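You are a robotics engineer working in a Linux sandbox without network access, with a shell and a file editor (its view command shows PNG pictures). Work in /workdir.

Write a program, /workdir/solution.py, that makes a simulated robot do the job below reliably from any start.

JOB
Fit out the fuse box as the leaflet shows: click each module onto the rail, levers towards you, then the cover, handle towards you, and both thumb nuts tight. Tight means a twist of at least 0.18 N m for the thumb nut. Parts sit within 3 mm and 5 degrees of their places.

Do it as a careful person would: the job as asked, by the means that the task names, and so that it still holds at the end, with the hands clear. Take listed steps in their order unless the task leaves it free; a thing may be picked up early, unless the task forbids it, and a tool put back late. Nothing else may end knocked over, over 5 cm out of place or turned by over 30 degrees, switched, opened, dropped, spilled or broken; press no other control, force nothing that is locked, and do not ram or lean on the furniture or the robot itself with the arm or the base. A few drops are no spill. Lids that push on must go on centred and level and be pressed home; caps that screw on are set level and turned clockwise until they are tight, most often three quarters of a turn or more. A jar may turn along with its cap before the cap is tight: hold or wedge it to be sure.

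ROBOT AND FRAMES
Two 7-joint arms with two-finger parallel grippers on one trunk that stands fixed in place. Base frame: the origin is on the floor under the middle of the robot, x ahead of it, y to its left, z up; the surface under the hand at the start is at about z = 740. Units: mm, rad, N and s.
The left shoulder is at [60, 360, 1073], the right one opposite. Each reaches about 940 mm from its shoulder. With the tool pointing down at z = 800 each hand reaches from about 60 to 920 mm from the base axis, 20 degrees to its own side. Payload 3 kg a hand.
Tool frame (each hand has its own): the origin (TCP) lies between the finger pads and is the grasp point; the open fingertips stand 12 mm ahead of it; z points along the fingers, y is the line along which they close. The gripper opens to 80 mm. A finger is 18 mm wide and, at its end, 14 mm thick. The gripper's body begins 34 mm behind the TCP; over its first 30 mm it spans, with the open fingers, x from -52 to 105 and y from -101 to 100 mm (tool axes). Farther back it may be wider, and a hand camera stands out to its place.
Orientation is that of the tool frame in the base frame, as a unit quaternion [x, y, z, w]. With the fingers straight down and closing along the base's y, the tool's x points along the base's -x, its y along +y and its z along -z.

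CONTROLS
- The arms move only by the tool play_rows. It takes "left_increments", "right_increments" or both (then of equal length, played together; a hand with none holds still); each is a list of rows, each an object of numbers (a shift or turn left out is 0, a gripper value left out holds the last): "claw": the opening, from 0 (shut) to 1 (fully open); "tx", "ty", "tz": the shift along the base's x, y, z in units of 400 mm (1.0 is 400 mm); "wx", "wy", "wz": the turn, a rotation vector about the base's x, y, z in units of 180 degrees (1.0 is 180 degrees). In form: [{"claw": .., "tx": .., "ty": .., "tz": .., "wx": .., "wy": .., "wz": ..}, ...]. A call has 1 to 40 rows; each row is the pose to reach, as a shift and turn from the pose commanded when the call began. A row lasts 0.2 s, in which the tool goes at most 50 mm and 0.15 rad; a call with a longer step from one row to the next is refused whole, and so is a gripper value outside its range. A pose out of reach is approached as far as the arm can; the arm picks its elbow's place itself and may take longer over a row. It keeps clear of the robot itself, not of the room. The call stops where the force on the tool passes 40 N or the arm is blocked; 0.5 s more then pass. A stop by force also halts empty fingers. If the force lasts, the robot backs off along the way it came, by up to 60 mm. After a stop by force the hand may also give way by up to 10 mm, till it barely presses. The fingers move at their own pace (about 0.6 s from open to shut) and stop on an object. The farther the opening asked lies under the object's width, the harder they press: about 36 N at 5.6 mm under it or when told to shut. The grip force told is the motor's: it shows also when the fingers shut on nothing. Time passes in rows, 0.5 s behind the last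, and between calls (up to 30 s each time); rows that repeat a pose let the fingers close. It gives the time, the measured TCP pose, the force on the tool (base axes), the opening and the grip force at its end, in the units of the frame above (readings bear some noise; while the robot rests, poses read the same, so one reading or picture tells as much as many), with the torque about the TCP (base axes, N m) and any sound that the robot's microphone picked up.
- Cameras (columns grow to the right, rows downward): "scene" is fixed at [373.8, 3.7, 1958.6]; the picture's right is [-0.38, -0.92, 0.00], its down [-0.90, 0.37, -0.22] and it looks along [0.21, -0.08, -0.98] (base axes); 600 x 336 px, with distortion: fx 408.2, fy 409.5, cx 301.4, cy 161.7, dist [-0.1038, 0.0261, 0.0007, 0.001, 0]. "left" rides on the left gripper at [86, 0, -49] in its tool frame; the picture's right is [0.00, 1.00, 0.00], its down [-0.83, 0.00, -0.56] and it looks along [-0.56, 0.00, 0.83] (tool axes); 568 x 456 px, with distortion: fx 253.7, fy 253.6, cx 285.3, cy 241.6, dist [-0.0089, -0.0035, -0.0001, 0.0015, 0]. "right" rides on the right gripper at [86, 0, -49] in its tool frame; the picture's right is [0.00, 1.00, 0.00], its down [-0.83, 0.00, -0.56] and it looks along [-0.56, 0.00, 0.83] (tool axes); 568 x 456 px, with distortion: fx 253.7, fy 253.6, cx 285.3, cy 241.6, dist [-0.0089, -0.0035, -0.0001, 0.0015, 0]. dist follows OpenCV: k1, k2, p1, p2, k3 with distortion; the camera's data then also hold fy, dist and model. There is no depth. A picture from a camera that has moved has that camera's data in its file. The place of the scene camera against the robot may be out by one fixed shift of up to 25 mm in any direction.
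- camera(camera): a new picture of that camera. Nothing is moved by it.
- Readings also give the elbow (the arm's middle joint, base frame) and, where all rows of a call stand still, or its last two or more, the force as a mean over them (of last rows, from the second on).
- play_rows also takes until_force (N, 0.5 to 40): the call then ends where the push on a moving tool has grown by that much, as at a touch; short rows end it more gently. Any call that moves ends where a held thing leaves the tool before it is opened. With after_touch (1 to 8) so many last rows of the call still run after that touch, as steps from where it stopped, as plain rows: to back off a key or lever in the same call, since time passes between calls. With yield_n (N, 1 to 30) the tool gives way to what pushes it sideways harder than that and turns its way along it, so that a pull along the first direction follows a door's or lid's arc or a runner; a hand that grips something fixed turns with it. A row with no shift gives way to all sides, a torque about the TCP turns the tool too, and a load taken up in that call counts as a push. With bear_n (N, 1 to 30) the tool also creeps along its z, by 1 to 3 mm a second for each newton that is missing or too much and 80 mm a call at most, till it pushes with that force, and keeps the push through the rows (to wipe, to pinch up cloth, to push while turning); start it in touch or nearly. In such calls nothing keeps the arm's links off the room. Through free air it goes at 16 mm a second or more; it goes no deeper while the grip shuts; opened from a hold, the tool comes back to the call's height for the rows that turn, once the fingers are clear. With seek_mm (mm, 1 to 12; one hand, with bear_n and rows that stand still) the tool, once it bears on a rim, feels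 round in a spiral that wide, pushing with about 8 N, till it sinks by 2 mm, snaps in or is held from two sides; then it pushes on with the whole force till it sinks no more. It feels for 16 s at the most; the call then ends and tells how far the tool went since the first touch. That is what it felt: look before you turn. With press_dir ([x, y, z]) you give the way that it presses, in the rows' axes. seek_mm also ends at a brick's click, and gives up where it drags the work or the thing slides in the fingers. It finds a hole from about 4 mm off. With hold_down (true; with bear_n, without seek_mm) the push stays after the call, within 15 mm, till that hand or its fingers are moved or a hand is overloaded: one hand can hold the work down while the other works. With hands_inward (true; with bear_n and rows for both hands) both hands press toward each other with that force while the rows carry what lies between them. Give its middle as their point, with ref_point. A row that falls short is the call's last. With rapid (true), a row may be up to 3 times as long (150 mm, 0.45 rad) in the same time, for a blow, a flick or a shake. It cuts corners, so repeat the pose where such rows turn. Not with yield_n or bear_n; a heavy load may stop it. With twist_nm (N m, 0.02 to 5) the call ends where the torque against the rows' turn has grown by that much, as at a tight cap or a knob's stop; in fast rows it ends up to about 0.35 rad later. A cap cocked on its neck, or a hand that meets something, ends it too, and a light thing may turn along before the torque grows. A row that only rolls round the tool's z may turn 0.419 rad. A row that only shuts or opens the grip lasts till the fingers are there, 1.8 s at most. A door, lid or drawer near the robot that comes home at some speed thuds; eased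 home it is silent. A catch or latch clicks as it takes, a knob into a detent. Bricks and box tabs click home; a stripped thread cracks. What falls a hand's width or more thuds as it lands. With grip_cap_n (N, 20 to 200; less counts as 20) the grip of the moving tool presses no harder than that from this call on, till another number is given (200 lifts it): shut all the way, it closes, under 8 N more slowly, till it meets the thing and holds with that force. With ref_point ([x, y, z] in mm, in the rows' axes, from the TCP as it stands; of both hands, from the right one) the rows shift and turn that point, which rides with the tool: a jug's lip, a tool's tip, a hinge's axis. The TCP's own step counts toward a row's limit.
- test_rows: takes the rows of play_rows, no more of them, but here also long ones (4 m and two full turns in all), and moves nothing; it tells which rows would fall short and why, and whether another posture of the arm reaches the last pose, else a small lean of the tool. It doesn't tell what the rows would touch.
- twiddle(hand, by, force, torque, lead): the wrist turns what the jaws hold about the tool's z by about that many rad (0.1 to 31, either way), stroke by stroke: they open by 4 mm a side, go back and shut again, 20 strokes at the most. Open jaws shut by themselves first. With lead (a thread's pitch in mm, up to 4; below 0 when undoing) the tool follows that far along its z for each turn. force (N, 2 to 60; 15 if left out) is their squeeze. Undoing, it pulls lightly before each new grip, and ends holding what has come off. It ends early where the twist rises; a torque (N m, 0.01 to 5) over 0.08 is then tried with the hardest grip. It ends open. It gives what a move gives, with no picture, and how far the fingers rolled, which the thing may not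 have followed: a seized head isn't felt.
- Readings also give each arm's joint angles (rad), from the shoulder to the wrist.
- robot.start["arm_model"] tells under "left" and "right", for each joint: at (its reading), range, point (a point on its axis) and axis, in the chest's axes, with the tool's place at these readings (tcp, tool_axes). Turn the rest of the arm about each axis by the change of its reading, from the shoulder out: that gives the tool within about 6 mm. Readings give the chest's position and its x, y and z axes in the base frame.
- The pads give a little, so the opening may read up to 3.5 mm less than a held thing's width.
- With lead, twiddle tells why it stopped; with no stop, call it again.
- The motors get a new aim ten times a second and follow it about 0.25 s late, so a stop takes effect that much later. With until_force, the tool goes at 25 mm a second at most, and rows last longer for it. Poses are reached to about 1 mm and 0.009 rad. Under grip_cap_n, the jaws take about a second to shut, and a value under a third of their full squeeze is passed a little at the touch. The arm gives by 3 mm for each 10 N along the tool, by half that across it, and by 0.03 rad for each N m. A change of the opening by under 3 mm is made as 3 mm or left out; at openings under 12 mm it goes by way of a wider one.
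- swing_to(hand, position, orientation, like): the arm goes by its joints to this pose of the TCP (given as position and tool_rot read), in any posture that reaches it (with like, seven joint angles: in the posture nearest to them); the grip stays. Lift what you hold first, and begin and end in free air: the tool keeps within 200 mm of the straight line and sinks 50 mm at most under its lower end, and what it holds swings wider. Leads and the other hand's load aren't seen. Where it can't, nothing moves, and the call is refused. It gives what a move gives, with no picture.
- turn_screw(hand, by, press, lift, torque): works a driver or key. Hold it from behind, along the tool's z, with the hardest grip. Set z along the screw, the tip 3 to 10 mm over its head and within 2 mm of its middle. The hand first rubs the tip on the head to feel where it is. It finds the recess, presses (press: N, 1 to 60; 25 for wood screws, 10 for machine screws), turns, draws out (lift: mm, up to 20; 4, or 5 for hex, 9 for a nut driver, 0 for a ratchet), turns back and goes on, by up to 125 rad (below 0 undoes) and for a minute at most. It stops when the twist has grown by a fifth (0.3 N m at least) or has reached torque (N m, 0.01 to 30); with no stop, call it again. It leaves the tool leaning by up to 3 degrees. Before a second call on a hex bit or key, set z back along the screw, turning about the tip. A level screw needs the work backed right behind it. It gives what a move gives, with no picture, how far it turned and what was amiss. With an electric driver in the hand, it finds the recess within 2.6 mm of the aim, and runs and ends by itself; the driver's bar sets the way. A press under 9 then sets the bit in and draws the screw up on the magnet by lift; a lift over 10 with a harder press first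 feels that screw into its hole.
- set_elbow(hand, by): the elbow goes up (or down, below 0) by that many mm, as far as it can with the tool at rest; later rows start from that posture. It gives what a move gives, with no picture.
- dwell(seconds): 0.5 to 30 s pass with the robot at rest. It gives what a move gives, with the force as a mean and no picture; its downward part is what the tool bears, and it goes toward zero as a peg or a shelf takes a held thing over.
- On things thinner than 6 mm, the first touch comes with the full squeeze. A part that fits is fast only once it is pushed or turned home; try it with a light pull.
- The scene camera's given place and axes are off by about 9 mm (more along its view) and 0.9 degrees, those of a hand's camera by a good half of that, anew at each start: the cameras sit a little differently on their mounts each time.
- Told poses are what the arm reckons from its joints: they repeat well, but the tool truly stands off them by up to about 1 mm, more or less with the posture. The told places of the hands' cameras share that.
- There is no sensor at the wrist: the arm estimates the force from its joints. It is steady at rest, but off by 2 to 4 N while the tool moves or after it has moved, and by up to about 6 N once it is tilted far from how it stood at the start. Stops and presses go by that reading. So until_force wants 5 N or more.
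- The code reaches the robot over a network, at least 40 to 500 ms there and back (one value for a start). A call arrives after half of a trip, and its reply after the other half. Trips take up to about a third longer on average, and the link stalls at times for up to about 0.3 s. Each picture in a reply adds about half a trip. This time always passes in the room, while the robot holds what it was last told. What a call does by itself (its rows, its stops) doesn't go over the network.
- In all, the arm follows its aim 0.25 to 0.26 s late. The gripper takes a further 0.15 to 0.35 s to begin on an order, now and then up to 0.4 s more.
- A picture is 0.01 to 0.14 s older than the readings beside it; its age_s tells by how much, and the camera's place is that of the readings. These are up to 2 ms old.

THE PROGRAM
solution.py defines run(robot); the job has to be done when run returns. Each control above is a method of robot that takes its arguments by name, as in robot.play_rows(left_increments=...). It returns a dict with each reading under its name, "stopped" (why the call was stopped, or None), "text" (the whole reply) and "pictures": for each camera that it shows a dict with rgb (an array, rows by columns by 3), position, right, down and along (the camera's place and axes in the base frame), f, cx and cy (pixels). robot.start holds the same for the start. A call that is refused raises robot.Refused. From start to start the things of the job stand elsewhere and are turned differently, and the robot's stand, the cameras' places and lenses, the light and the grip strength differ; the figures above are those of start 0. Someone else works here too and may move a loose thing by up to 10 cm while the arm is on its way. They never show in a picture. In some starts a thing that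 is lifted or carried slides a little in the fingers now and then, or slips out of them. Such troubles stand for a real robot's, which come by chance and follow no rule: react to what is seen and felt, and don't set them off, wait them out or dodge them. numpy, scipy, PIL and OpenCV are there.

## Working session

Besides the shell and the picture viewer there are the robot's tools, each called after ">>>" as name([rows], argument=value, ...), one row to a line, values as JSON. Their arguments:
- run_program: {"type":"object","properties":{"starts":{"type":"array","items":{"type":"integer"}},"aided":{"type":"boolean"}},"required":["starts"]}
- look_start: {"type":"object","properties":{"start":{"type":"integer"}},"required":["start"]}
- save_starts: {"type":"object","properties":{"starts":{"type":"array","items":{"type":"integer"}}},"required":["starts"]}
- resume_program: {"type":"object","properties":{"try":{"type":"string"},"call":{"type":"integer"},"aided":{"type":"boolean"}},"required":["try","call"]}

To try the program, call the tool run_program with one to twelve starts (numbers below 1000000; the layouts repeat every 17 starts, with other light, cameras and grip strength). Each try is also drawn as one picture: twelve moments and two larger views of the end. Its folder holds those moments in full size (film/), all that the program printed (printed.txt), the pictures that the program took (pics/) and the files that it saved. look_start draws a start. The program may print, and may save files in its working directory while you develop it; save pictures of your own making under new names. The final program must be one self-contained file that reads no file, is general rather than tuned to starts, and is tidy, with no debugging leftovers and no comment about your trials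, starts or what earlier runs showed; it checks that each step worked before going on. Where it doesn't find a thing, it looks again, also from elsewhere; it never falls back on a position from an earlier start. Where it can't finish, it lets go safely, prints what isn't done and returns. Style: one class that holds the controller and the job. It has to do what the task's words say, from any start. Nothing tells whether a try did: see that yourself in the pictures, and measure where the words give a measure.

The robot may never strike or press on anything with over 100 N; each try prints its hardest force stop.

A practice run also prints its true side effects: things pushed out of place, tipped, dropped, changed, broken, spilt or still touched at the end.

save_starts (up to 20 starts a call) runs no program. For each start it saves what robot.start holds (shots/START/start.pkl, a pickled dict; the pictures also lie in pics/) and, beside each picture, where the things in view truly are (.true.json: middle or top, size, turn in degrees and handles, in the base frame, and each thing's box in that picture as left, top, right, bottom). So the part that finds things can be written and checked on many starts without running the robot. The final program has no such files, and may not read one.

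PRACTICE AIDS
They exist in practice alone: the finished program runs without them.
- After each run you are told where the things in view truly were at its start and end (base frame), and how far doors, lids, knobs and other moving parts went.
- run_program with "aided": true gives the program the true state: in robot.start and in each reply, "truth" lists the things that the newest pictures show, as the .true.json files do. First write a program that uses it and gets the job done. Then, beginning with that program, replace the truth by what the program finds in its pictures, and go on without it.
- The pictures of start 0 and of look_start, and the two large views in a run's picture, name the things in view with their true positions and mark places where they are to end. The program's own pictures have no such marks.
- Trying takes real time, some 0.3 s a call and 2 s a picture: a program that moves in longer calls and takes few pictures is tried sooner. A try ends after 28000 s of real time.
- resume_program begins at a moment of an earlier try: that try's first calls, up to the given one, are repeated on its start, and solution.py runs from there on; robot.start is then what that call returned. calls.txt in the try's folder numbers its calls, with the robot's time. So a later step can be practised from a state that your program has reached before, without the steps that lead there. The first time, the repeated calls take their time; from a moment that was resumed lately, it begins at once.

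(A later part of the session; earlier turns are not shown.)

>>> run_program(starts=[122,121,119,128], aided=true)

```text
start 122: the program ran to its end; ended at 651 s after 235 calls; force stops 0; side effects: none; picture: runs/021_start122/film.png
truly, at the start (base frame, mm): fuse box case middle [745.0, -99.0, 779.0], turned -90.0 degrees; fuse box cover middle [808.0, -471.0, 755.0], turned -91.0 degrees; red isolator middle [798.0, 146.0, 784.0], turned -88.0 degrees; grey trip switch middle [569.0, 389.0, 758.0], turned 94.0 degrees; black breaker middle [680.0, 217.0, 784.0], turned -88.0 degrees; purple breaker middle [797.0, 199.0, 784.0], turned -88.0 degrees; blue breaker middle [683.0, 133.0, 784.0], turned -88.0 degrees; orange breaker middle [678.0, 301.0, 784.0], turned -88.0 degrees; yellow breaker middle [795.0, 243.0, 784.0], turned -88.0 degrees; green breaker middle [679.0, 259.0, 784.0], turned -88.0 degrees; blank module middle [503.0, 19.0, 749.0], turned 106.0 degrees; thumb nut middle [524.0, -338.0, 748.0], turned 1.0 degrees; thumb nut middle [593.0, -372.0, 748.0], turned -45.0 degrees; breaker holder middle [738.0, 219.0, 752.0], turned -88.0 degrees
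truly, at the end (base frame, mm): fuse box case middle [744.0, -99.0, 779.0], turned -90.0 degrees; fuse box cover middle [744.0, -100.0, 814.0], turned -90.0 degrees; red isolator middle [798.0, 146.0, 784.0], turned -88.0 degrees; grey trip switch middle [569.0, 389.0, 758.0], turned 94.0 degrees; black breaker middle [680.0, 217.0, 784.0], turned -88.0 degrees; purple breaker middle [797.0, 199.0, 784.0], turned -88.0 degrees; blue breaker middle [683.0, 133.0, 784.0], turned -88.0 degrees; orange breaker middle [678.0, 301.0, 784.0], turned -88.0 degrees; yellow breaker middle [795.0, 243.0, 784.0], turned -88.0 degrees; green breaker middle [679.0, 259.0, 784.0], turned -88.0 degrees; blank module middle [503.0, 19.0, 749.0], turned 106.0 degrees; thumb nut middle [744.0, -239.0, 823.0], turned -147.0 degrees; thumb nut middle [743.0, 41.0, 817.0], turned 104.0 degrees; leaflet middle [1038.0, -78.0, 873.0], turned -90.0 degrees
 [ 513.2 -182.9  920. ] miss [-0.6  0.3  0.5  0.   0.   0. ] F [ 0.6 -0.7  2.9] w 23.6 
  plan second nut weighed (2, 2) cpu 81
      0 right part [ 512. -183.  906.] [-0.  0.  1.] grip [-0.4 -0.2 14.5] w 25 lean 0 yaw 7 posture [402.  37.  60.] cost 0.0
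      11 right part [ 745. -239.  808.] [0. 0. 1.] grip [-0.4 -0.2 14.5] w 25 lean 0 yaw -209 posture [609.  45. -96.] cost 0.0
      > r [ 744.8 -238.6  920. ] miss [ 0.1  0.2  0.1  0.1 -0.1 -0.3] F [ 0.4 -0.2 -0.7] w 23.6 swing [ 0.18  0.61 -0.    1.59  0.    0.95 -2.45] got [ 0.15  0.61  0.04  1.59 -0.02  0.94 -2.44] 
      > r [ 744.8 -238.6  868. ] miss [-0.   0.1  0.3  0.2 -0.1  0.2] F [-0.7 -0.1  1.9] w 23.6 
      > r [ 744.9 -238.6  845. ] miss [ 0.  -0.   0.2 -0.1  0.3  0.2] F [ 1.3 -0.7  3.7] w 23.6 
  [v049] right [ 744.9 -238.6  845.2] t 630.9 cpu 81
    grip second nut 0.9 [34, 33, 33, 31, 30, 2, 10, -15, 2, -16, -1, -14] [ 0.02  0.1   0.13  0.01 -0.05 -0.  ]
    case 0.95 180 [744.09 -98.36 740.07] 0.53
      > r [ 745.  -238.1  826.2] miss [-0.5 -0.7  3.5 -0.3  0.  -0.1] F [-1.3 -1.9  9.1] w 23.6 {'until_force': 8}
      > r [ 744.5 -238.8  829.7] miss [ 0.   0.   0.  -0.2  0.1 -0. ] F [ 1.6 -1.2  5.6] w 23.6 {'bear_n': 6}
    TRIAL 0 0 depth 6.51
  TRUTH bear [(' case', [744.0, -99.0, 779.0], -90.0, 0), ('cover', [744.0, -100.0, 814.0], -89.0, 0), ('b nut', [745.0, -239.0, 824.0], 84.0, 0), ('b nut', [743.0, 41.0, 817.0], 104.0, 0)] tool [ 744.5 -238.8  829.7] yaw -29.5 M [0.12 0.31 0.11] j7 -2.423
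      > r [ 744.5 -238.8  829.7] miss [-0.2 -0.1  0.   0.2 -0.5 -0.5] F [-0.3  0.1  3.1] w 23.6 {'bear_n': 10, 'seek_mm': 4} the right tool went since the first touch: [-0.2, -0.1, 0.0] stopped in row 6 (right hand): it sank and bears again, or is held from two sides; the commanded pose is now the measured one
    SEEK depth 6.51 off [-0.24  1.09] took 5.5
  TRUTH seek [(' case', [744.0, -99.0, 779.0], -90.0, 0), ('cover', [744.0, -100.0, 814.0], -90.0, 0), ('b nut', [744.0, -239.0, 824.0], 83.0, 0), ('b nut', [743.0, 41.0, 817.0], 104.0, 0)] tool [ 744.3 -238.9  829.7] yaw -30.0 M [ 0.18 -0.02  0.15] j7 -2.412
      > r [ 744.3 -239.   829. ] miss [0. 0. 0. 0. 0. 0.] F [1.1 0.2 1. ] w 37.6 twiddle fingers rolled: 3.997 strokes: 2
  TRUTH twiddle [(' case', [744.0, -99.0, 779.0], -90.0, 0), ('cover', [744.0, -100.0, 814.0], -90.0, 0), ('b nut', [744.0, -239.0, 823.0], -147.0, 0), ('b nut', [743.0, 41.0, 817.0], 104.0, 0)] tool [ 744.3 -239.   829. ] yaw 100.7 M [ 0.03  0.08 -0.06] j7 1.325
done

start 121: the program ran to its end; ended at 728 s after 252 calls; force stops 0; side effects: none; picture: runs/021_start121/film.png
truly, at the start (base frame, mm): fuse box case middle [675.0, -99.0, 779.0], turned -90.0 degrees; fuse box cover middle [745.0, -536.0, 755.0], turned -134.0 degrees; red isolator middle [450.0, 121.0, 758.0], turned 155.0 degrees; grey trip switch middle [927.0, 268.0, 758.0], turned 162.0 degrees; black breaker middle [625.0, 232.0, 784.0], turned -71.0 degrees; purple breaker middle [742.0, 248.0, 784.0], turned -71.0 degrees; blue breaker middle [652.0, 152.0, 784.0], turned -71.0 degrees; orange breaker middle [598.0, 312.0, 784.0], turned -71.0 degrees; yellow breaker middle [728.0, 290.0, 784.0], turned -71.0 degrees; green breaker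 middle [612.0, 272.0, 784.0], turned -71.0 degrees; blank module middle [638.0, 192.0, 781.0], turned -71.0 degrees; thumb nut middle [452.0, -264.0, 748.0], turned 7.0 degrees; thumb nut middle [586.0, -335.0, 748.0], turned -114.0 degrees; breaker holder middle [680.0, 251.0, 752.0], turned -71.0 degrees
truly, at the end (base frame, mm): fuse box case middle [670.0, -97.0, 779.0], turned -88.0 degrees; fuse box cover middle [669.0, -97.0, 814.0], turned -88.0 degrees; red isolator middle [450.0, 121.0, 758.0], turned 155.0 degrees; grey trip switch middle [927.0, 268.0, 758.0], turned 162.0 degrees; black breaker middle [625.0, 232.0, 784.0], turned -71.0 degrees; purple breaker middle [742.0, 248.0, 784.0], turned -71.0 degrees; blue breaker middle [652.0, 152.0, 784.0], turned -71.0 degrees; orange breaker middle [598.0, 312.0, 784.0], turned -71.0 degrees; yellow breaker middle [728.0, 290.0, 784.0], turned -71.0 degrees; green breaker middle [612.0, 272.0, 784.0], turned -71.0 degrees; blank module middle [638.0, 192.0, 781.0], turned -71.0 degrees; thumb nut middle [433.0, -116.0, 752.0], turned 32.0 degrees; thumb nut middle [666.0, 43.0, 817.0], turned 151.0 degrees; breaker holder middle [680.0, 251.0, 752.0], turned -71.0 degrees
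und assembly 0.86 0.97 [669.7 -97.2 740.2] [0. 0. 1.] 2 of 1
    found leaflet 0.95 0.28 [ 876.3 -100.1  740. ] [-0.5   0.    0.87] 0 of 1
    found purple 0.84 0.29 [742.1 248.1 747. ] [0. 0. 1.] 19 of 1
    found blue 0.95 0.27 [652.1 152.1 746.3] [ 0.   -0.01  1.  ] 19 of 1
    found orange 0.87 0.22 [598.6 311.6 746.3] [0. 0. 1.] 19 of 1
    found yellow 0.86 0.27 [728.3 289.7 746.8] [0.01 0.   1.  ] 18 of 1
    found green 0.82 0.15 [611.8 271.8 746.4] [ 0. -0.  1.] 19 of 1
    found red 0.91 0.59 [416.2 136.3 757.5] [-0. -1.  0.] -114 of 1
    found holder 0.7 0.2 [679.7 250.3 739.8] [0. 0. 1.] 19 of 4
    found black 0.76 0.11 [625.3 231.8 746.7] [0.   0.01 1.  ] 19 of 2
    found blank 0.89 0.05 [638.8 191.9 746.6] [ 0. -0.  1.] 19 of 1
    found grey 0.97 0.34 [891.7 278.9 757.5] [-0. -1.  0.] -108 of 1
    found assembly 0.85 0.98 [669.7 -97.2 740.2] [0. 0. 1.] 2 of 1
    found leaflet 0.94 0.28 [ 876.3 -100.1  740. ] [-0.5   0.    0.87] 0 of 1
    found purple 0.84 0.29 [742.1 248.1 747. ] [ 0. -0.  1.] 19 of 1
    found blue 0.95 0.27 [652.1 152.1 746.3] [ 0.   -0.01  1.  ] 19 of 1
    found orange 0.88 0.22 [598.6 311.6 746.3] [0. 0. 1.] 19 of 1
    found yellow 0.85 0.27 [728.3 289.8 746.8] [0.01 0.   1.  ] 18 of 1
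    found green 0.82 0.16 [611.8 271.8 746.3] [ 0. -0.  1.] 19 of 1
    found red 0.91 0.59 [416.2 136.3 757.5] [-0. -1.  0.] -114 of 1
    found holder 0.7 0.2 [679.6 250.2 739.8] [0. 0. 1.] 19 of 4
    found black 0.85 0.12 [625.4 231.8 746.6] [ 0.   -0.01  1.  ] 18 of 1
    found blank 0.89 0.05 [638.8 191.9 746.6] [ 0. -0.  1.] 19 of 1
    found grey 0.97 0.34 [891.7 278.9 757.5] [-0. -1.  0.] -108 of 1
    found assembly 0.86 0.97 [669.7 -97.2 740.2] [0. 0. 1.] 2 of 1
    found leaflet 0.95 0.28 [ 876.3 -100.1  740. ] [-0.5   0.    0.87] 0 of 1
    found purple 0.85 0.29 [742.1 248.1 746.9] [ 0. -0.  1.] 19 of 1
    found blue 0.95 0.27 [652.1 152.1 746.3] [ 0.   -0.01  1.  ] 19 of 1
    found orange 0.88 0.22 [598.6 311.6 746.3] [0. 0. 1.] 19 of 1
    found yellow 0.86 0.28 [728.3 289.8 746.8] [0.01 0.   1.  ] 18 of 1
    found green 0.85 0.15 [611.8 271.8 746.3] [ 0. -0.  1.] 19 of 1
    found red 0.91 0.59 [416.2 136.3 757.5] [-0. -1.  0.] -114 of 1
    found holder 0.71 0.2 [679.6 250.3 739.8] [0. 0. 1.] 19 of 4
    found black 0.78 0.11 [625.3 231.8 746.7] [0.   0.01 1.  ] 19 of 2
    found blank 0.89 0.05 [638.8 191.9 746.6] [ 0. -0.  1.] 19 of 1
    found grey 0.97 0.34 [891.7 278.9 757.5] [-0. -1.  0.] -108 of 1
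False

start 119: the program crashed; ended at 998 s after 343 calls; force stops 0; side effects: none; picture: runs/021_start119/film.png
truly, at the start (base frame, mm): fuse box case middle [675.0, -170.0, 779.0], turned -90.0 degrees; fuse box cover middle [715.0, -539.0, 755.0], turned -92.0 degrees; red isolator middle [733.0, 70.0, 784.0], turned -90.0 degrees; grey trip switch middle [853.0, 278.0, 758.0], turned 43.0 degrees; black breaker middle [617.0, 145.0, 784.0], turned -90.0 degrees; purple breaker middle [733.0, 123.0, 784.0], turned -90.0 degrees; blue breaker middle [617.0, 61.0, 784.0], turned -90.0 degrees; orange breaker middle [617.0, 229.0, 784.0], turned -90.0 degrees; yellow breaker middle [733.0, 167.0, 784.0], turned -90.0 degrees; green breaker middle [617.0, 187.0, 784.0], turned -90.0 degrees; blank module middle [518.0, 325.0, 749.0], turned 143.0 degrees; thumb nut middle [487.0, -443.0, 748.0], turned 175.0 degrees; thumb nut middle [511.0, -328.0, 748.0], turned 69.0 degrees; breaker holder middle [675.0, 145.0, 752.0], turned -90.0 degrees
truly, at the end (base frame, mm): fuse box case middle [672.0, -170.0, 779.0], turned -89.0 degrees; fuse box cover middle [672.0, -171.0, 814.0], turned -89.0 degrees; red isolator middle [733.0, 70.0, 784.0], turned -90.0 degrees; grey trip switch middle [853.0, 278.0, 758.0], turned 43.0 degrees; black breaker middle [617.0, 145.0, 784.0], turned -90.0 degrees; purple breaker middle [733.0, 123.0, 784.0], turned -90.0 degrees; blue breaker middle [617.0, 61.0, 784.0], turned -90.0 degrees; orange breaker middle [617.0, 229.0, 784.0], turned -90.0 degrees; yellow breaker middle [733.0, 167.0, 784.0], turned -90.0 degrees; green breaker middle [617.0, 187.0, 784.0], turned -90.0 degrees; blank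 module middle [518.0, 325.0, 749.0], turned 143.0 degrees; thumb nut middle [671.0, -30.0, 834.0], turned 72.0 degrees; thumb nut middle [669.0, -30.0, 817.0], turned 119.0 degrees; breaker holder middle [675.0, 145.0, 752.0], turned -90.0 degrees
   found black 0.9 0.16 [616.8 145.4 746.5] [0.   0.01 1.  ] 0 of 1
    found grey 0.89 0.48 [880.3 303.6 757.5] [-0. -1. -0.] 134 of 1
    found blank 0.88 0.84 [490.5 345.1 748.5] [-0. -1.  0.] -127 of 1
    found assembly 0.87 0.96 [ 671.8 -170.7  740. ] [-0. -0.  1.] 1 of 1
    found leaflet 0.76 0.22 [ 875.5 -169.4  740. ] [-0.5  -0.    0.87] 0 of 1
    found purple 0.87 0.28 [733. 123. 746.] [-0. -0.  1.] 0 of 1
    found blue 0.93 0.32 [617.   61.1 746.2] [ 0. -0.  1.] 0 of 1
    found orange 0.89 0.32 [616.9 229.1 746.3] [0. 0. 1.] 0 of 1
    found yellow 0.88 0.27 [733.1 166.8 746.8] [0. 0. 1.] -1 of 1
    found green 0.89 0.25 [616.9 187.3 746.3] [0. 0. 1.] 0 of 1
    found red 0.92 0.43 [733.3  70.1 746.1] [ 0. -0.  1.] 0 of 1
    found holder 0.81 0.34 [674.6 144.8 739.8] [ 0. -0.  1.] 0 of 1
    found black 0.85 0.16 [616.9 145.1 746.5] [ 0.   -0.01  1.  ] 0 of 1
    found grey 0.89 0.48 [880.3 303.6 757.5] [-0. -1. -0.] 134 of 1
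    found blank 0.88 0.84 [490.5 345.1 748.5] [-0. -1.  0.] -127 of 1
    found assembly 0.87 0.96 [ 671.8 -170.7  740. ] [-0. -0.  1.] 1 of 1
    found leaflet 0.76 0.22 [ 875.5 -169.4  740. ] [-0.5  -0.    0.87] 0 of 1
    found purple 0.86 0.28 [733. 123. 746.] [-0. -0.  1.] 0 of 1
    found blue 0.93 0.32 [617.   61.1 746.2] [0. 0. 1.] 0 of 1
    found orange 0.89 0.32 [616.9 229.1 746.3] [0. 0. 1.] 0 of 1
    found yellow 0.87 0.26 [733.1 166.9 746.8] [0. 0. 1.] -1 of 1
    found green 0.89 0.25 [616.9 187.3 746.3] [-0.  0.  1.] 0 of 1
    found red 0.92 0.43 [733.3  70.1 746. ] [ 0. -0.  1.] 0 of 1
    found holder 0.81 0.34 [674.6 144.8 739.8] [ 0. -0.  1.] 0 of 1
    found black 0.88 0.16 [616.8 145.4 746.5] [0.   0.01 1.  ] 0 of 1
    found grey 0.89 0.48 [880.3 303.6 757.5] [-0. -1. -0.] 134 of 1
    found blank 0.88 0.84 [490.5 345.1 748.5] [-0. -1.  0.] -127 of 1
Traceback (most recent call last):
  File "solution.py", line 1836, in run
    Exp(robot).run()
    ~~~~~~~~~~~~~~^^
  File "solution.py", line 1819, in run
    leg = self.route(name, True)
  File "solution.py", line 1311, in route
    if not self.load and self.room(MODELS[name], self.where[name], self.loose(name), [10 * UP, 30 * UP]).min() < -2:
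                                                 ~~~~~~~~~~^^^^^^
KeyError: 'second nut'

start 128: the program crashed; ended at 313 s after 151 calls; force stops 8, the hardest at 53 N; side effects: fb nut1 is still touched; fb cover is still touched; picture: runs/021_start128/film.png
truly, at the start (base frame, mm): fuse box case middle [781.0, -205.0, 779.0], turned -90.0 degrees; fuse box cover middle [855.0, -626.0, 755.0], turned -120.0 degrees; red isolator middle [824.0, 50.0, 784.0], turned -91.0 degrees; grey trip switch middle [858.0, 332.0, 758.0], turned -96.0 degrees; black breaker middle [709.0, 127.0, 784.0], turned -91.0 degrees; purple breaker middle [825.0, 103.0, 784.0], turned -91.0 degrees; blue breaker middle [708.0, 43.0, 784.0], turned -91.0 degrees; orange breaker middle [710.0, 211.0, 784.0], turned -91.0 degrees; yellow breaker middle [825.0, 147.0, 784.0], turned -91.0 degrees; green breaker middle [710.0, 169.0, 784.0], turned -91.0 degrees; blank module middle [587.0, 90.0, 749.0], turned 136.0 degrees; thumb nut middle [673.0, -480.0, 748.0], turned -155.0 degrees; thumb nut middle [707.0, -536.0, 748.0], turned -29.0 degrees; breaker holder middle [767.0, 126.0, 752.0], turned -91.0 degrees
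truly, at the end (base frame, mm): fuse box case middle [653.0, -176.0, 779.0], turned -47.0 degrees; fuse box cover middle [654.0, -176.0, 814.0], turned -47.0 degrees; red isolator middle [824.0, 50.0, 784.0], turned -91.0 degrees; grey trip switch middle [858.0, 332.0, 758.0], turned -96.0 degrees; black breaker middle [709.0, 127.0, 784.0], turned -91.0 degrees; purple breaker middle [825.0, 103.0, 784.0], turned -91.0 degrees; blue breaker middle [708.0, 43.0, 784.0], turned -91.0 degrees; orange breaker middle [710.0, 211.0, 784.0], turned -91.0 degrees; yellow breaker middle [825.0, 147.0, 784.0], turned -91.0 degrees; green breaker middle [710.0, 169.0, 784.0], turned -91.0 degrees; blank module middle [587.0, 90.0, 749.0], turned 136.0 degrees; thumb nut middle [557.0, -75.0, 823.0], turned 130.0 degrees; thumb nut middle [487.0, -202.0, 800.0], turned 29.0 degrees; breaker holder middle [767.0, 126.0, 752.0], turned -91.0 degrees
920. ] miss [ 0.   0.  -0.3  0.   0.   0. ] F [-1.2 -2.9 -0.2] w 40.2 
      > r [ 705.2 -537.3  920. ] miss [-0.7 -0.3  0.1 -0.1  0.2  0.1] F [-1.5  0.  -0.3] w 40.2 swing [-0.27  0.53  0.    1.72 -0.    0.89 -1.42] got [-0.28  0.53  0.01  1.72 -0.01  0.89 -1.42] 
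  [v027] right [ 704.5 -537.6  920.1] t 295.3 cpu 54
    found second nut 0.94 0.45 [ 705.3 -536.6  740.1] [0. 0. 1.] -144 of 1
      > r [ 705.3 -536.6  799.8] miss [ 1.   0.1  0.9  0.2 -0.1  0. ] F [-1.2 -0.1 -2.3] w 40.2 
  [v028] right [ 706.3 -536.5  800.7] t 298.4 cpu 54
    found second nut 0.94 0.46 [ 706.6 -535.6  740.1] [-0. -0.  1.] -148 of 1
      > r [ 706.6 -535.6  754.8] miss [-0.2  0.2 -0.9 -0.3  0.2  0.2] F [-1.8 -0.2  1.1] w 40.2 {'until_force': 8}
      > r [ 706.4 -535.4  753.9] miss [-0.1  0.   0.  -0.  -0.  -0.5] F [-0.8 -0.8  0.3] w 25.4 
      > r [ 706.3 -535.4  783.9] miss [-0.3 -0.2  0.2  0.   0.   0. ] F [-0.7 -0.3 -0.2] w 25.4 
      > r [ 706.  -535.6  920. ] miss [ 1.   0.5 -1.3  0.   0.   0. ] F [-2.3 -1.4  0.4] w 25.4 
      > r [ 480. -200.  920.] miss [ 0.2  0.1  0.  -0.  -0.1  0.1] F [-3.2  0.7  2.4] w 25.4 swing [ 0.71  0.17  0.    2.43 -1.15  1.25 -0.56] got [ 0.7   0.17  0.02  2.43 -1.16  1.25 -0.56] 
      > r [ 480. -200.  768.] miss [ 4.   1.9 34.7  2.9 -2.3 -0.2] F [-4.1  0.9  7.9] w 25.4  stopped in row 5 (right hand): the force on the tool passed its limit at 53 N (the readings are from after the stop); the commanded pose is now the measured one
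Traceback (most recent call last):
  File "solution.py", line 1836, in run
    Exp(robot).run()
    ~~~~~~~~~~~~~~^^
  File "solution.py", line 1825, in run
    self.travel(tools[cost.argmin()])
    ~~~~~~~~~~~^^^^^^^^^^^^^^^^^^^^^^
  File "solution.py", line 1227, in travel
    self.move(stops[0])
    ~~~~~~~~~^^^^^^^^^^
  File "solution.py", line 1177, in move
    self.check_arrival(stops[-1], stopped)
    ~~~~~~~~~~~~~~~~~~^^^^^^^^^^^^^^^^^^^^
  File "solution.py", line 1160, in check_arrival
    raise Setback(f"the {self.hand} hand didn't get through: {stopped or 'out of reach'}")
<run_path>.Setback: the right hand didn't get through: stopped in row 5 (right hand): the force on the tool passed its limit at 53 N (the readings are from after the stop); the commanded pose is now the measured one
```

```bash
cd /workdir; for s in 122 121; do echo "=== $s"; grep "TRIAL\|SEEK\|TRUTH\|twiddle\|Setback\|grip first" runs/021_start$s/printed.txt | sed -e "s/('cover'[^)]*), //" -e 's/miss \[0. 0. 0. 0. 0. 0.\]//' -e 's/stopped: the twist at the wrist rose to the torque asked for/TORQUE/' -e 's/twiddle fingers//' -e 's/\.0\([],]\)/\1/g' -e "s/'b nut', //g" -e "s/' case', //" | cut -c1-200; done
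```

```text
=== 122
    grip first nut 0.9 [30, 29, 28, 28, 25, 7, 0, -14, 0, 1, -3, -19] [-0.02  0.08  0.1  -0.01  0.02  0.  ]
    grip first nut 0.91 [26, 24, 24, 23, 23, -3, -3, -11, -11, -15, -4, -11] [ 0.13  0.35 -0.16  0.03 -0.34  0.  ]
    TRIAL 0 0 depth 6.41
  TRUTH bear [([745, -99, 779], -90, 0), ([745, 41, 824], 151, 0)] tool [745.1  40.2 829.9] yaw 149.8 M [ 0.17 -0.02 -0.04] j7 -0.072
    SEEK depth 6.31 off [ 0.05 -0.23] took 3.8
  TRUTH seek [([745, -99, 779], -90, 0), ([745, 41, 824], 152, 0)] tool [745.1  40.2 829.8] yaw 149.7 M [ 0.06 -0.11 -0.04] j7 -0.073
    grip first nut 0.88 [28, 27, 27, 23, 23, -1, -14, 0, -12, -7, -9, -13] [ 0.06  0.05 -0.15 -0.   -0.08  0.  ]
    TRIAL 2 0 depth 6.42
  TRUTH bear [([745, -99, 779], -90, 0), ([745, 41, 824], 153, 0)] tool [744.6  40.7 829.9] yaw 150.3 M [-0.06 -0.05  0.15] j7 -0.061
    SEEK depth 6.32 off [0.32 0.58] took 4.7
  TRUTH seek [([745, -99, 779], -90, 0), ([745, 41, 824], 153, 0)] tool [744.7  40.7 829.8] yaw 150.2 M [-0.15  0.02  0.1 ] j7 -0.065
    grip first nut 0.88 [26, 25, 25, 21, 13, -2, -12, -1, -13, -17, -6, -4] [-0.01 -0.   -0.23  0.   -0.2   0.  ]
    TRIAL -3 0 depth 10.64
  TRUTH bear [([745, -99, 779], -90, 0), ([747, 39, 828], 153, 0)] tool [747.   38.4 833.8] yaw 149.9 M [-0.04  0.23  0.13] j7 -0.07
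    SEEK depth 6.54 off [0.23 0.25] took 7.7
  TRUTH seek [([745, -99, 779], -90, 0), ([745, 41, 824], 153, 0)] tool [744.5  40.6 829.7] yaw 149.7 M [ 0.11 -0.1   0.06] j7 -0.07
    grip first nut 0.88 [26, 26, 26, 20, 22, -3, -14, -6, -3, -5, -15, -13] [-0.01  0.01 -0.15  0.   -0.29  0.  ]
    TRIAL 0 2.5 depth 8.68
  TRUTH bear [([745, -99, 779], -90, 0), ([745, 42, 825], 155, 1)] tool [744.9  41.  831.7] yaw 150.3 M [0.15 0.15 0.05] j7 -0.065
    SEEK depth 6.68 off [0.3  0.32] took 5.9
  TRUTH seek [([745, -99, 779], -90, 0), ([744, 41, 824], 155, 1)] tool [744.2  40.4 829.7] yaw 150.7 M [0.14 0.05 0.14] j7 -0.052
    grip first nut 0.89 [25, 25, 25, 11, 21, -13, -4, -12, -5, -4, -15, -13] [ 0.07  0.   -0.03  0.   -0.13  0.  ]
    TRIAL 1.2 -1.2 depth 6.8
  TRUTH bear [([745, -99, 779], -90, 0), ([744, 41, 824], 157, 0)] tool [743.9  41.  829.7] yaw 150.3 M [-0.33  0.06  0.13] j7 -0.059
    SEEK depth 6.7 off [1.   0.12] took 6.0
  TRUTH seek [([745, -99, 779], -90, 0), ([744, 41, 824], 157, 0)] tool [743.8  41.  829.6] yaw 149.6 M [-0.14  0.16  0.05] j7 -0.066
    grip first nut 0.89 [26, 25, 26, 24, 5, 18, -3, 0, -13, -11, -13, -7] [-0.16  0.09 -0.44  0.01 -0.13  0.  ]
    TRIAL 0 0 depth 7.01
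  TRUTH bear [([745, -99, 779], -90, 0), ([744, 41, 824], 158, 0)] tool [743.6  41.  829.5] yaw 150.3 M [ 0.4  -0.12  0.1 ] j7 -0.058
    SEEK depth 6.91 off [0.57 0.44] took 4.3
  TRUTH seek [([745, -99, 779], -90, 0), ([744, 41, 824], 158, 0)] tool [743.6  41.  829.4] yaw 150.0 M [ 0.29 -0.1   0.19] j7 -0.066
      > l [743.3  40.8 829.4]  F [ 1.3 -0.2 -1. ] w 39.5  rolled: 6.999 strokes: 4
  TRUTH twiddle [([745, -99, 779], -90, 0), ([524, -338, 748], 1, 0), ([744, 41, 822], 124, 0)] tool [743.3  40.8 829.4] yaw 108.4 M [ 0.07  0.18 -0.07] j7 -0.735
      > l [743.   41.7 827.1]  F [-1.6 -1.3 -1.8] w 38.8  rolled: 6.999 strokes: 4
  TRUTH twiddle [([745, -99, 779], -90, 0), ([524, -338, 748], 1, 0), ([744, 41, 821], 89, 0)] tool [743.   41.7 827.1] yaw 66.9 M [ 0.24 -0.09 -0.01] j7 -1.41
      > l [742.6  41.  826.5]  F [ 0.5  0.  -1.8] w 37.8  rolled: 6.999 strokes: 4
  TRUTH twiddle [([745, -99, 779], -90, 0), ([744, 41, 820], 48, 0)] tool [742.6  41.  826.5] yaw 25.6 M [ 0.11  0.05 -0.01] j7 -2.079
      > l [743.2  40.7 827.1]  F [ 1.  -2.1 -1.8] w 37.6  rolled: 6.999 strokes: 3
  TRUTH twiddle [([744, -99, 779], -90, 0), ([744, 41, 819], 7, 0)] tool [743.2  40.7 827.1] yaw -15.5 M [ 0.31 -0.03  0.08] j7 -2.747
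      > l [743.   40.4 826. ]  F [-0.5  0.4  0.4] w 37.6  rolled: 6.999 strokes: 4
  TRUTH twiddle [([744, -99, 779], -90, 0), ([743, 41, 818], -35, 0)] tool [743.   40.4 826. ] yaw 122.7 M [-0.08 -0.01 -0.07] j7 -0.501
      > l [742.7  40.9 827.5]  F [-0.3  0.6  0.1] w 36.9  rolled: 3.718 strokes: 4 TORQUE
  TRUTH twiddle [([744, -99, 779], -90, 0), ([743, 41, 817], 109, 0)] tool [742.7  40.9 827.5] yaw 129.1 M [ 0.07 -0.02  0.01] j7 -0.398
      > l [742.7  40.6 828.1]  F [ 0.2 -0.2  0.4] w 37.6  rolled: 3.159 strokes: 4 TORQUE
  TRUTH twiddle [([744, -99, 779], -90, 0), ([743, 41, 817], 104, 0)] tool [742.7  40.6 828.1] yaw 126.3 M [ 0.05 -0.01  0.  ] j7 -0.44
      > l [742.9  40.2 828.1]  F [0.  2.1 0.6] w 37.6  rolled: 0.017 strokes: 2 TORQUE
  TRUTH twiddle [([744, -99, 779], -90, 0), ([743, 41, 817], 103, 0)] tool [742.9  40.2 828.1] yaw 124.0 M [-0.19  0.14  0.07] j7 -0.475
      > l [742.9  40.1 828.2]  F [-1.  -0.9 -0.3] w 36.9  rolled: 0.017 strokes: 2 TORQUE
  TRUTH twiddle [([744, -99, 779], -90, 0), ([743, 41, 817], 103, 0)] tool [742.9  40.1 828.2] yaw 122.1 M [ 0.11 -0.02  0.02] j7 -0.504
      > l [742.9  40.2 828.1]  F [-1.3 -0.1 -1.5] w 37.4  rolled: -0.035 strokes: 2 TORQUE
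  TRUTH twiddle [([744, -99, 779], -90, 0), ([743, 41, 817], 104, 0)] tool [742.9  40.2 828.1] yaw 125.1 M [-0.08 -0.1   0.03] j7 -0.457
    TRIAL 0 0 depth 6.51
  TRUTH bear [([744, -99, 779], -90, 0), ([745, -239, 824], 84, 0), ([743, 41, 817], 104, 0)] tool [ 744.5 -238.8  829.7] yaw -29.5 M [0.12 0.31 0.11] j7 -2.423
    SEEK depth 6.51 off [-0.24  1.09] took 5.5
  TRUTH seek [([744, -99, 779], -90, 0), ([744, -239, 824], 83, 0), ([743, 41, 817], 104, 0)] tool [ 744.3 -238.9  829.7] yaw -30.0 M [ 0.18 -0.02  0.15] j7 -2.412
      > r [ 744.3 -239.   829. ]  F [1.1 0.2 1. ] w 37.6  rolled: 3.997 strokes: 2
  TRUTH twiddle [([744, -99, 779], -90, 0), ([744, -239, 823], -147, 0), ([743, 41, 817], 104, 0)] tool [ 744.3 -239.   829. ] yaw 100.7 M [ 0.03  0.08 -0.06] j7 1.325
=== 121
    grip first nut 0.89 [29, 29, 29, 27, 18, 14, -1, 0, 1, 0, -7, -13] [ 0.1  -0.01  0.08 -0.03 -0.19  0.  ]
    TRIAL 0 0 depth 6.52
  TRUTH bear [([675, -99, 779], -90, 0), ([452, -264, 748], 7, 0), ([675, 41, 824], -166, 0)] tool [675.6  40.3 829.6] yaw 149.6 M [ 0.01 -0.29  0.08] j7 1.098
    SEEK depth 6.52 off [ 0.29 -0.16] took 5.3
  TRUTH seek [([675, -99, 779], -90, 0), ([452, -264, 748], 7, 0), ([675, 41, 824], -166, 0)] tool [675.3  40.3 829.6] yaw 149.6 M [ 0.05 -0.33  0.01] j7 1.1
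    grip first nut 0.89 [31, 30, 30, 26, 28, 2, -2, -4, -8, -15, 16, 4] [ 0.04 -0.02 -0.01  0.   -0.16  0.  ]
    TRIAL 2 0 depth 6.84
  TRUTH bear [([674, -99, 779], -90, 0), ([452, -264, 748], 7, 0), ([674, 41, 824], -166, 0)] tool [674.8  40.8 830. ] yaw 150.1 M [ 0.03 -0.23 -0.03] j7 1.094
    SEEK depth 6.84 off [0.79 0.01] took 5.1
  TRUTH seek [([674, -99, 779], -90, 0), ([452, -264, 748], 7, 0), ([674, 41, 824], -167, 0)] tool [674.8  40.7 830. ] yaw 149.6 M [ 0.14 -0.11  0.06] j7 1.103
    grip first nut 0.89 [30, 30, 30, 25, 22, -3, 4, -6, -8, -16, -15, -5] [-0.02 -0.01 -0.01 -0.04  0.03 -0.  ]
    TRIAL -3 0 depth 10.31
  TRUTH bear [([674, -99, 779], -90, 0), ([452, -264, 748], 7, 0), ([677, 40, 827], -166, 1)] tool [677.7  39.7 833.7] yaw 150.1 M [-0.02  0.01  0.06] j7 1.086
    SEEK depth 6.21 off [ 0.95 -0.17] took 9.2
  TRUTH seek [([674, -99, 779], -90, 0), ([452, -264, 748], 7, 0), ([674, 41, 824], -168, 0)] tool [674.1  40.5 829.6] yaw 150.1 M [-0.06 -0.3   0.12] j7 1.096
    grip first nut 0.9 [18, 21, 18, 17, 4, 7, 4, 5, 5, -5, -2, 1] [-0.05 -0.12  0.28 -0.16  1.66  0.  ]
    TRIAL 0 2.5 depth 6.49
  TRUTH bear [([674, -95, 779], -90, 0), ([452, -264, 748], 7, 0), ([674, 45, 824], -168, 0)] tool [674.3  44.9 830.4] yaw 150.7 M [-0.05 -0.12  0.  ] j7 1.11
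    SEEK depth 6.29 off [1.6  4.75] took 5.9
  TRUTH seek [([674, -95, 779], -90, 0), ([452, -264, 748], 7, 0), ([674, 45, 824], -169, 0)] tool [674.3  44.8 830.2] yaw 150.5 M [ 0.08 -0.26  0.05] j7 1.115
    grip first nut 0.85 [14, 16, 17, 10, 14, -13, 2, 2, 0, -2, -1, -5] [ 0.3  -0.06  0.73 -0.16  1.28  0.01]
    grip first nut 0.91 [22, 23, 23, 19, -12, 4, 19, 6, -2, -1, 2, -6] [ 0.37 -0.02  0.05 -0.16  1.31  0.01]
    TRIAL 1.2 -1.2 depth 6.99
  TRUTH bear [([670, -93, 779], -89, 0), ([452, -264, 748], 7, 0), ([667, 47, 824], -170, 0)] tool [666.8  47.  831.5] yaw 151.1 M [ 0.21 -0.32  0.08] j7 1.147
    SEEK depth 7.19 off [7.74 2.67] took 6.4
  TRUTH seek [([668, -92, 780], -88, 0), ([452, -264, 748], 7, 0), ([664, 48, 824], -170, 0)] tool [663.9  48.  831.7] yaw 150.9 M [ 0.06 -0.31 -0.04] j7 1.152
    grip first nut 0.92 [19, 23, 22, 24, 10, 2, 3, 4, 6, -6, 2, -8] [ 0.64  0.03  0.91 -0.16  1.57  0.02]
    TRIAL 0 0 depth 6.7
  TRUTH bear [([670, -94, 779], -89, 0), ([452, -264, 748], 7, 0), ([667, 46, 824], -173, 0)] tool [666.8  45.8 832.5] yaw 151.3 M [-0.35 -0.18  0.04] j7 1.161
    SEEK depth 7.0 off [ 2.93 -1.03] took 5.5
  TRUTH seek [([669, -97, 780], -88, 0), ([452, -264, 748], 7, 0), ([664, 43, 824], -174, 0)] tool [664.2  43.1 832.8] yaw 150.9 M [-0.18 -0.34 -0.11] j7 1.162
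      > r [664.2  43.  833.9]  F [-1.3  0.5 -1.1] w 38.7  rolled: 6.999 strokes: 3
  TRUTH twiddle [([669, -97, 779], -88, 0), ([452, -264, 748], 7, 0), ([664, 43, 822], 132, 0)] tool [664.2  43.  833.9] yaw 109.8 M [-0.1  -0.21 -0.06] j7 1.791
      > r [665.2  43.2 827.1]  F [-1.1 -0.2 -0.1] w 38.1  rolled: 6.999 strokes: 4
  TRUTH twiddle [([669, -97, 779], -88, 0), ([452, -264, 748], 7, 0), ([665, 43, 821], 91, 0)] tool [665.2  43.2 827.1] yaw -111.8 M [ 0.01 -0.23  0.03] j7 -0.401
      > r [667.4  43.3 827.3]  F [-1.  -1.  -0.6] w 38.1  rolled: 6.999 strokes: 4
  TRUTH twiddle [([670, -97, 779], -88, 0), ([452, -264, 748], 7, 0), ([666, 43, 820], 49, 0)] tool [667.4  43.3 827.3] yaw -152.9 M [ 0.08 -0.14 -0.05] j7 0.246
      > r [665.7  42.7 825.8]  F [-1.9  0.5 -0.4] w 37.8  rolled: 6.999 strokes: 4
  TRUTH twiddle [([670, -97, 779], -88, 0), ([452, -264, 748], 7, 0), ([666, 43, 819], 7, 0)] tool [665.7  42.7 825.8] yaw 165.3 M [-0.12 -0.19  0.02] j7 0.901
      > r [665.7  43.1 827.6]  F [-1.4 -0.2 -1.1] w 37.8  rolled: 6.999 strokes: 3
  TRUTH twiddle [([670, -97, 779], -88, 0), ([452, -264, 748], 7, 0), ([666, 43, 818], -32, 0)] tool [665.7  43.1 827.6] yaw 124.6 M [ 0.01 -0.3  -0.1 ] j7 1.541
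      > r [666.7  43.2 826.8]  F [ 0.1  0.8 -0.9] w 37.1  rolled: 3.072 strokes: 3 TORQUE
  TRUTH twiddle [([670, -97, 779], -88, 0), ([452, -264, 748], 7, 0), ([666, 43, 817], 150, 0)] tool [666.7  43.2 826.8] yaw 168.9 M [-0.11 -0.18  0.  ] j7 0.843
      > r [664.6  42.2 827.5]  F [-2.2 -0.7  0.6] w 37.4  rolled: 1.833 strokes: 3 TORQUE
  TRUTH twiddle [([670, -97, 779], -88, 0), ([452, -264, 748], 7, 0), ([666, 43, 817], 149, 0)] tool [664.6  42.2 827.5] yaw -149.3 M [ 0.03 -0.31  0.  ] j7 0.169
      > r [665.7  42.9 828.1]  F [-2.   0.1 -0.1] w 38.4  rolled: 3.002 strokes: 5
  TRUTH twiddle [([670, -97, 779], -88, 0), ([452, -264, 748], 7, 0), ([666, 43, 817], 147, 0)] tool [665.7  42.9 828.1] yaw 151.2 M [ 0.02 -0.19 -0.08] j7 1.105
      > r [665.8  42.8 827.4]  F [-1.7  1.9 -1.4] w 40.0  rolled: 0.663 strokes: 2 TORQUE
  TRUTH twiddle [([670, -97, 779], -88, 0), ([452, -264, 748], 7, 0), ([666, 43, 817], 147, 0)] tool [665.8  42.8 827.4] yaw 166.8 M [-0.09 -0.43 -0.12] j7 0.857
      > r [665.4  42.9 827.4]  F [-1.6  1.7 -0.4] w 37.8  rolled: -0.035 strokes: 2 TORQUE
  TRUTH twiddle [([670, -97, 779], -88, 0), ([452, -264, 748], 7, 0), ([666, 43, 817], 151, 0)] tool [665.4  42.9 827.4] yaw 172.2 M [-0.15 -0.2   0.11] j7 0.768
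```

```bash
cd /workdir; s=128; n=$(grep -n "grip first nut" runs/021_start$s/printed.txt | head -1| cut -d: -f1); sed -n "$n,\$p" runs/021_start$s/printed.txt | grep -v "swing \[" | sed -e "s/('cover'[^)]*), //" -e 's/miss \[0. 0. 0. 0. 0. 0.\]//' -e 's/\.0\([],]\)/\1/g' -e "s/'b nut', //g" -e "s/' case', //" | cut -c1-260 | head -60
```

```text
    grip first nut 0.91 [29, 28, 28, 27, 28, 1, -14, 7, -11, -9, -6, -13] [ 0.15  0.09 -0.29  0.   -0.28  0.  ]
    case 0.87 119 [ 780.45 -206.27  741.03] -0.02
      > r [780.5 -66.4 826.4] miss [ 0.2  0.4  2.8 -0.1 -0.   0.2] F [-1.  -0.4  5.1] w 25.0 {'until_force': 8}
      > r [780.7 -66.  829.2] miss [ 0.   0.   0.  -0.2 -0.1  0. ] F [-1.7 -1.   5.2] w 25.0 {'bear_n': 6}
    TRIAL 0 0 depth 5.78
  TRUTH bear [([781, -205, 779], -90, 0), ([781, -65, 824], 161, 0), ([707, -536, 748], -29, 0)] tool [780.7 -66.  829.2] yaw -149.9 M [ 0.26 -0.11  0.1 ] j7 -0.133
      > r [780.7 -66.  829.2] miss [ 0.1  0.1  0.   0.1 -0.2  0.5] F [-1.1 -0.7  0.1] w 25.0 {'bear_n': 10, 'seek_mm': 4} the right tool went since the first touch: [0, 0, 0] stopped in row 6 (right hand): it sank and bears again, or is held from two sides; th
    SEEK depth 5.78 off [-0.49  0.28] took 5.7
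  TRUTH seek [([781, -205, 779], -90, 0), ([781, -65, 824], 161, 0), ([707, -536, 748], -29, 0)] tool [780.8 -65.9 829.2] yaw -149.4 M [ 0.25 -0.19  0.  ] j7 -0.14
      > r [780.8 -65.9 841.2] miss [ 0.3 -0.2 -0.4  0.1  0.1 -0. ] F [-2.2 -0.3 -0.3] w 25.0 
      > r [780.5 -66.4 845.4] miss [-0.   0.1  0.2 -0.2 -0.1  0. ] F [-1.2 -0.4 -1.4] w 25.0 
  [v022] right [780.5 -66.3 845.6] t 159.5 cpu 44
    grip first nut 0.91 [31, 31, 31, 30, 19, 25, 0, -14, -3, -10, -4, -5] [ 0.58  0.02 -0.41 -0.01 -0.18 -0.  ]
    case 0.87 131 [ 780.22 -206.52  740.33] 0.04
      > r [778.9 -67.3 825.3] miss [ 1.2  1.1  5.   0.2 -0.1  0.1] F [-0.7  1.6  0.4] w 25.0 {'until_force': 8} stopped in row 11 (right hand): the force on the tool changed by as much as was asked; the commanded pose now lies on the row's line, as far along a
      > r [778.9 -67.3 825.3] miss [ 0.3  0.5  6.3  0.4 -0.3  0.1] F [1.  2.2 5.5] w 25.0 {'until_force': 8}
      > r [779.2 -66.8 831.6] miss [ 0.2  0.1 -0.3  0.   0.   0. ] F [1.3 2.2 5.5] w 25.0 {'bear_n': 6}
    TRIAL 2 0 depth 9.02
  TRUTH bear [([780, -205, 779], -90, 0), ([779, -66, 826], 160, 0), ([707, -536, 748], -29, 0)] tool [779.4 -66.7 831.3] yaw -149.9 M [ 0.11 -0.31 -0.05] j7 -0.136
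      > r [779.4 -66.7 831.3] miss [ 0.2  0.1 -2.4 -0.3  0.3 -0.2] F [-2.6 -1.   1.7] w 25.0 {'bear_n': 10, 'seek_mm': 4} the right tool went since the first touch: [0.4, 0.1, -2.4] stopped in row 6 (right hand): it sank and bears again, or is held from two si
    SEEK depth 6.62 off [1.09 0.29] took 7.1
  TRUTH seek [([780, -205, 779], -90, 0), ([780, -66, 824], 158, 0), ([707, -536, 748], -29, 0)] tool [779.6 -66.6 828.9] yaw -150.1 M [ 0.1  -0.22  0.01] j7 -0.131
      > r [779.6 -66.6 840.9] miss [ 0.4  0.1 -0.6  0.   0.   0.1] F [-1.3 -0.2  0.2] w 25.0 
      > r [780.7 -66.3 844.3] miss [ 0.4  0.   0.4  0.1 -0.  -0.1] F [-0.1  1.  -0.8] w 25.0 
  [v023] right [781.1 -66.3 844.7] t 177.8 cpu 45
    grip first nut 0.91 [31, 31, 30, 31, 23, 16, 0, -6, -13, -15, -5, 6] [-0.28 -0.02 -0.31  0.01  0.45 -0.  ]
    case 0.89 127 [ 779.92 -206.89  740.6 ] 0.12
      > r [782.4 -65.4 825.2] miss [-0.   0.5  7.4 -0.3  0.3 -0.1] F [-1.   0.6  0.7] w 25.0 {'until_force': 8} stopped in row 10 (right hand): the force on the tool changed by as much as was asked; the commanded pose now lies on the row's line, as far along a
      > r [782.4 -65.4 825.2] miss [-0.9  0.2  7.2  0.  -0.3  0.1] F [-0.2 -1.1  0.1] w 25.0 {'until_force': 8} stopped in row 4 (right hand): the force on the tool changed by as much as was asked; the commanded pose now lies on the row's line, as far along as
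      > r [781.5 -65.2 832.4] miss [0.1 0.  0.  0.1 0.3 0. ] F [-4.7 -2.1  6. ] w 25.0 {'bear_n': 6}
    TRIAL -3 0 depth 10.16
  TRUTH bear [([780, -205, 779], -90, 0), ([782, -65, 827], 158, 0), ([707, -536, 748], -29, 0)] tool [781.6 -65.2 832.4] yaw -149.7 M [ 0.07  0.1  -0.12] j7 -0.136
      > r [781.6 -65.2 832.4] miss [-1.5 -1.1 -3.8  0.1 -0.9  0.1] F [ 0.   0.  -0.1] w 25.0 {'bear_n': 10, 'seek_mm': 4} the right tool went since the first touch: [-1.7, -0.9, -3.5] stopped in row 6 (right hand): it sank and bears again, or is held from two 
    SEEK depth 6.36 off [-0.55  0.36] took 5.8
  TRUTH seek [([780, -205, 779], -90, 0), ([780, -65, 824], 157, 0), ([707, -536, 748], -29, 0)] tool [780.1 -66.3 828.6] yaw -149.6 M [ 0.03 -0.02  0.15] j7 -0.136
      > r [780.1 -66.3 840.6] miss [-0.4 -0.2  0.5  0.  -0.1 -0. ] F [-0.9  0.2 -0.9] w 25.0 
      > r [779.8 -66.9 844.2] miss [-0.2 -0.4 -0.7  0.2  0.2  0.3] F [-1.8 -1.  -1.7] w 25.0 
  [v024] right [779.6 -67.3 843.5] t 194.6 cpu 46
    grip first nut 0.9 [31, 31, 31, 29, 28, 5, 1, -3, -13, -5, -8, -15] [ 0.19  0.01 -0.07 -0.    0.63  0.  ]
    case 0.88 126 [ 779.84 -206.7   740.14] 0.11
      > r [778.5 -64.5 824.7] miss [ 1.  -0.6  6.7 -0.2 -0.1 -0.2] F [-1.1 -0.8  0.3] w 25.0 {'until_force': 8} stopped in row 11 (right hand): the force on the tool changed by as much as was asked; the commanded pose now lies on the row's line, as far along a
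      > r [778.5 -64.5 824.7] miss [ 0.9 -0.5  6.8 -0.4 -0.4 -0.3] F [-0.9 -1.2  1.2] w 25.0 {'until_force': 8} stopped in row 4 (right hand): the force on the tool changed by as much as was asked; the commanded pose now lies on the row's line, as far along as
      > r [779.4 -65.  831.5] miss [ 0.4 -0.3 -0.2  0.1  0.4  0.4] F [-1.8 -4.1  4.5] w 25.0 {'bear_n': 6}
    TRIAL 0 2.5 depth 9.61
  TRUTH bear [([780, -205, 779], -90, 0), ([780, -65, 826], 157, 0), ([707, -536, 748], -29, 0)] tool [779.8 -65.3 831.3] yaw -149.8 M [ 0.01 -0.05  0.05] j7 -0.133
      > r [779.8 -65.3 831.3] miss [-0.3 -0.9 -2.6  0.1 -0.7 -0.3] F [0.5 0.1 0.5] w 25.0 {'bear_n': 10, 'seek_mm': 4} the right tool went since the first touch: [-0.4, -0.7, -2.4] stopped in row 6 (right hand): it sank and bears again, or is held from two sid
    SEEK depth 7.01 off [-0.07  0.56] took 5.3
  TRUTH seek [([780, -205, 779], -90, 0), ([780, -65, 824], 156, 0), ([707, -536, 748], -29, 0)] tool [779.5 -66.2 828.7] yaw -150.1 M [-0.01 -0.17  0.05] j7 -0.122
      > r [779.5 -66.2 840.7] miss [-0.7 -1.2 -7.1  0.6  0.3 -0.1] F [ -0.9  -3.7 -16.9] w 25.0 
      > r [779.8 -66.7 843.7] miss [ 0.6 -2.1 -0.5 -0.1  0.1  0.2] F [ -1.6  -6.  -17.5] w 25.0 
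  [v025] right [780.4 -68.8 843.2] t 211.4 cpu 47
    grip first nut 0.9 [21, 23, 23, 22, 19, 3, -9, -2, -3, -13, -13, -13] [ 0.32 -0.1   0.26 -0.09 -1.19 -0.  ]
    case 0.38 120 [ 780.43 -206.88  740.04] -0.03
      > r [780.8 -68.1 824.9] miss [-0.3  4.1  4.6 -0.7 -0.4  0.2] F [ -2.1   2.1 -11.5] w 25.0 {'until_force': 8}
      > r [780.5 -64.  829.5] miss [ 0.   0.1  0.   0.2 -0.3 -0.4] F [-12.   -2.9   5.1] w 24.6 {'bear_n': 6}
    TRIAL 1.2 -1.2 depth 7.63
  TRUTH bear [([781, -203, 779], -90, 0), ([781, -63, 824], 154, 0), ([707, -536, 748], -29, 0)] tool [780.5 -63.9 829.5] yaw -150.2 M [ 0.03 -0.05  0.06] j7 -0.117
      > r [780.5 -63.9 829.5] miss [-2.2  0.3 -0.4  1.  -1.9 -3.9] F [-4.1 -4.2  7.9] w 23.8 {'bear_n': 10, 'seek_mm': 4} the right tool went since the first touch: [-2.3, 0.2, -0.3]
    SEEK depth 7.23 off [1.15 3.92] took 17.7
  TRUTH seek [([779, -204, 779], -89, 0), ([777, -64, 823], 140, 0), ([707, -536, 748], -29, 0)] tool [778.3 -63.6 829.1] yaw -154.1 M [ 0.46  0.05 -0.02] j7 -0.049
```

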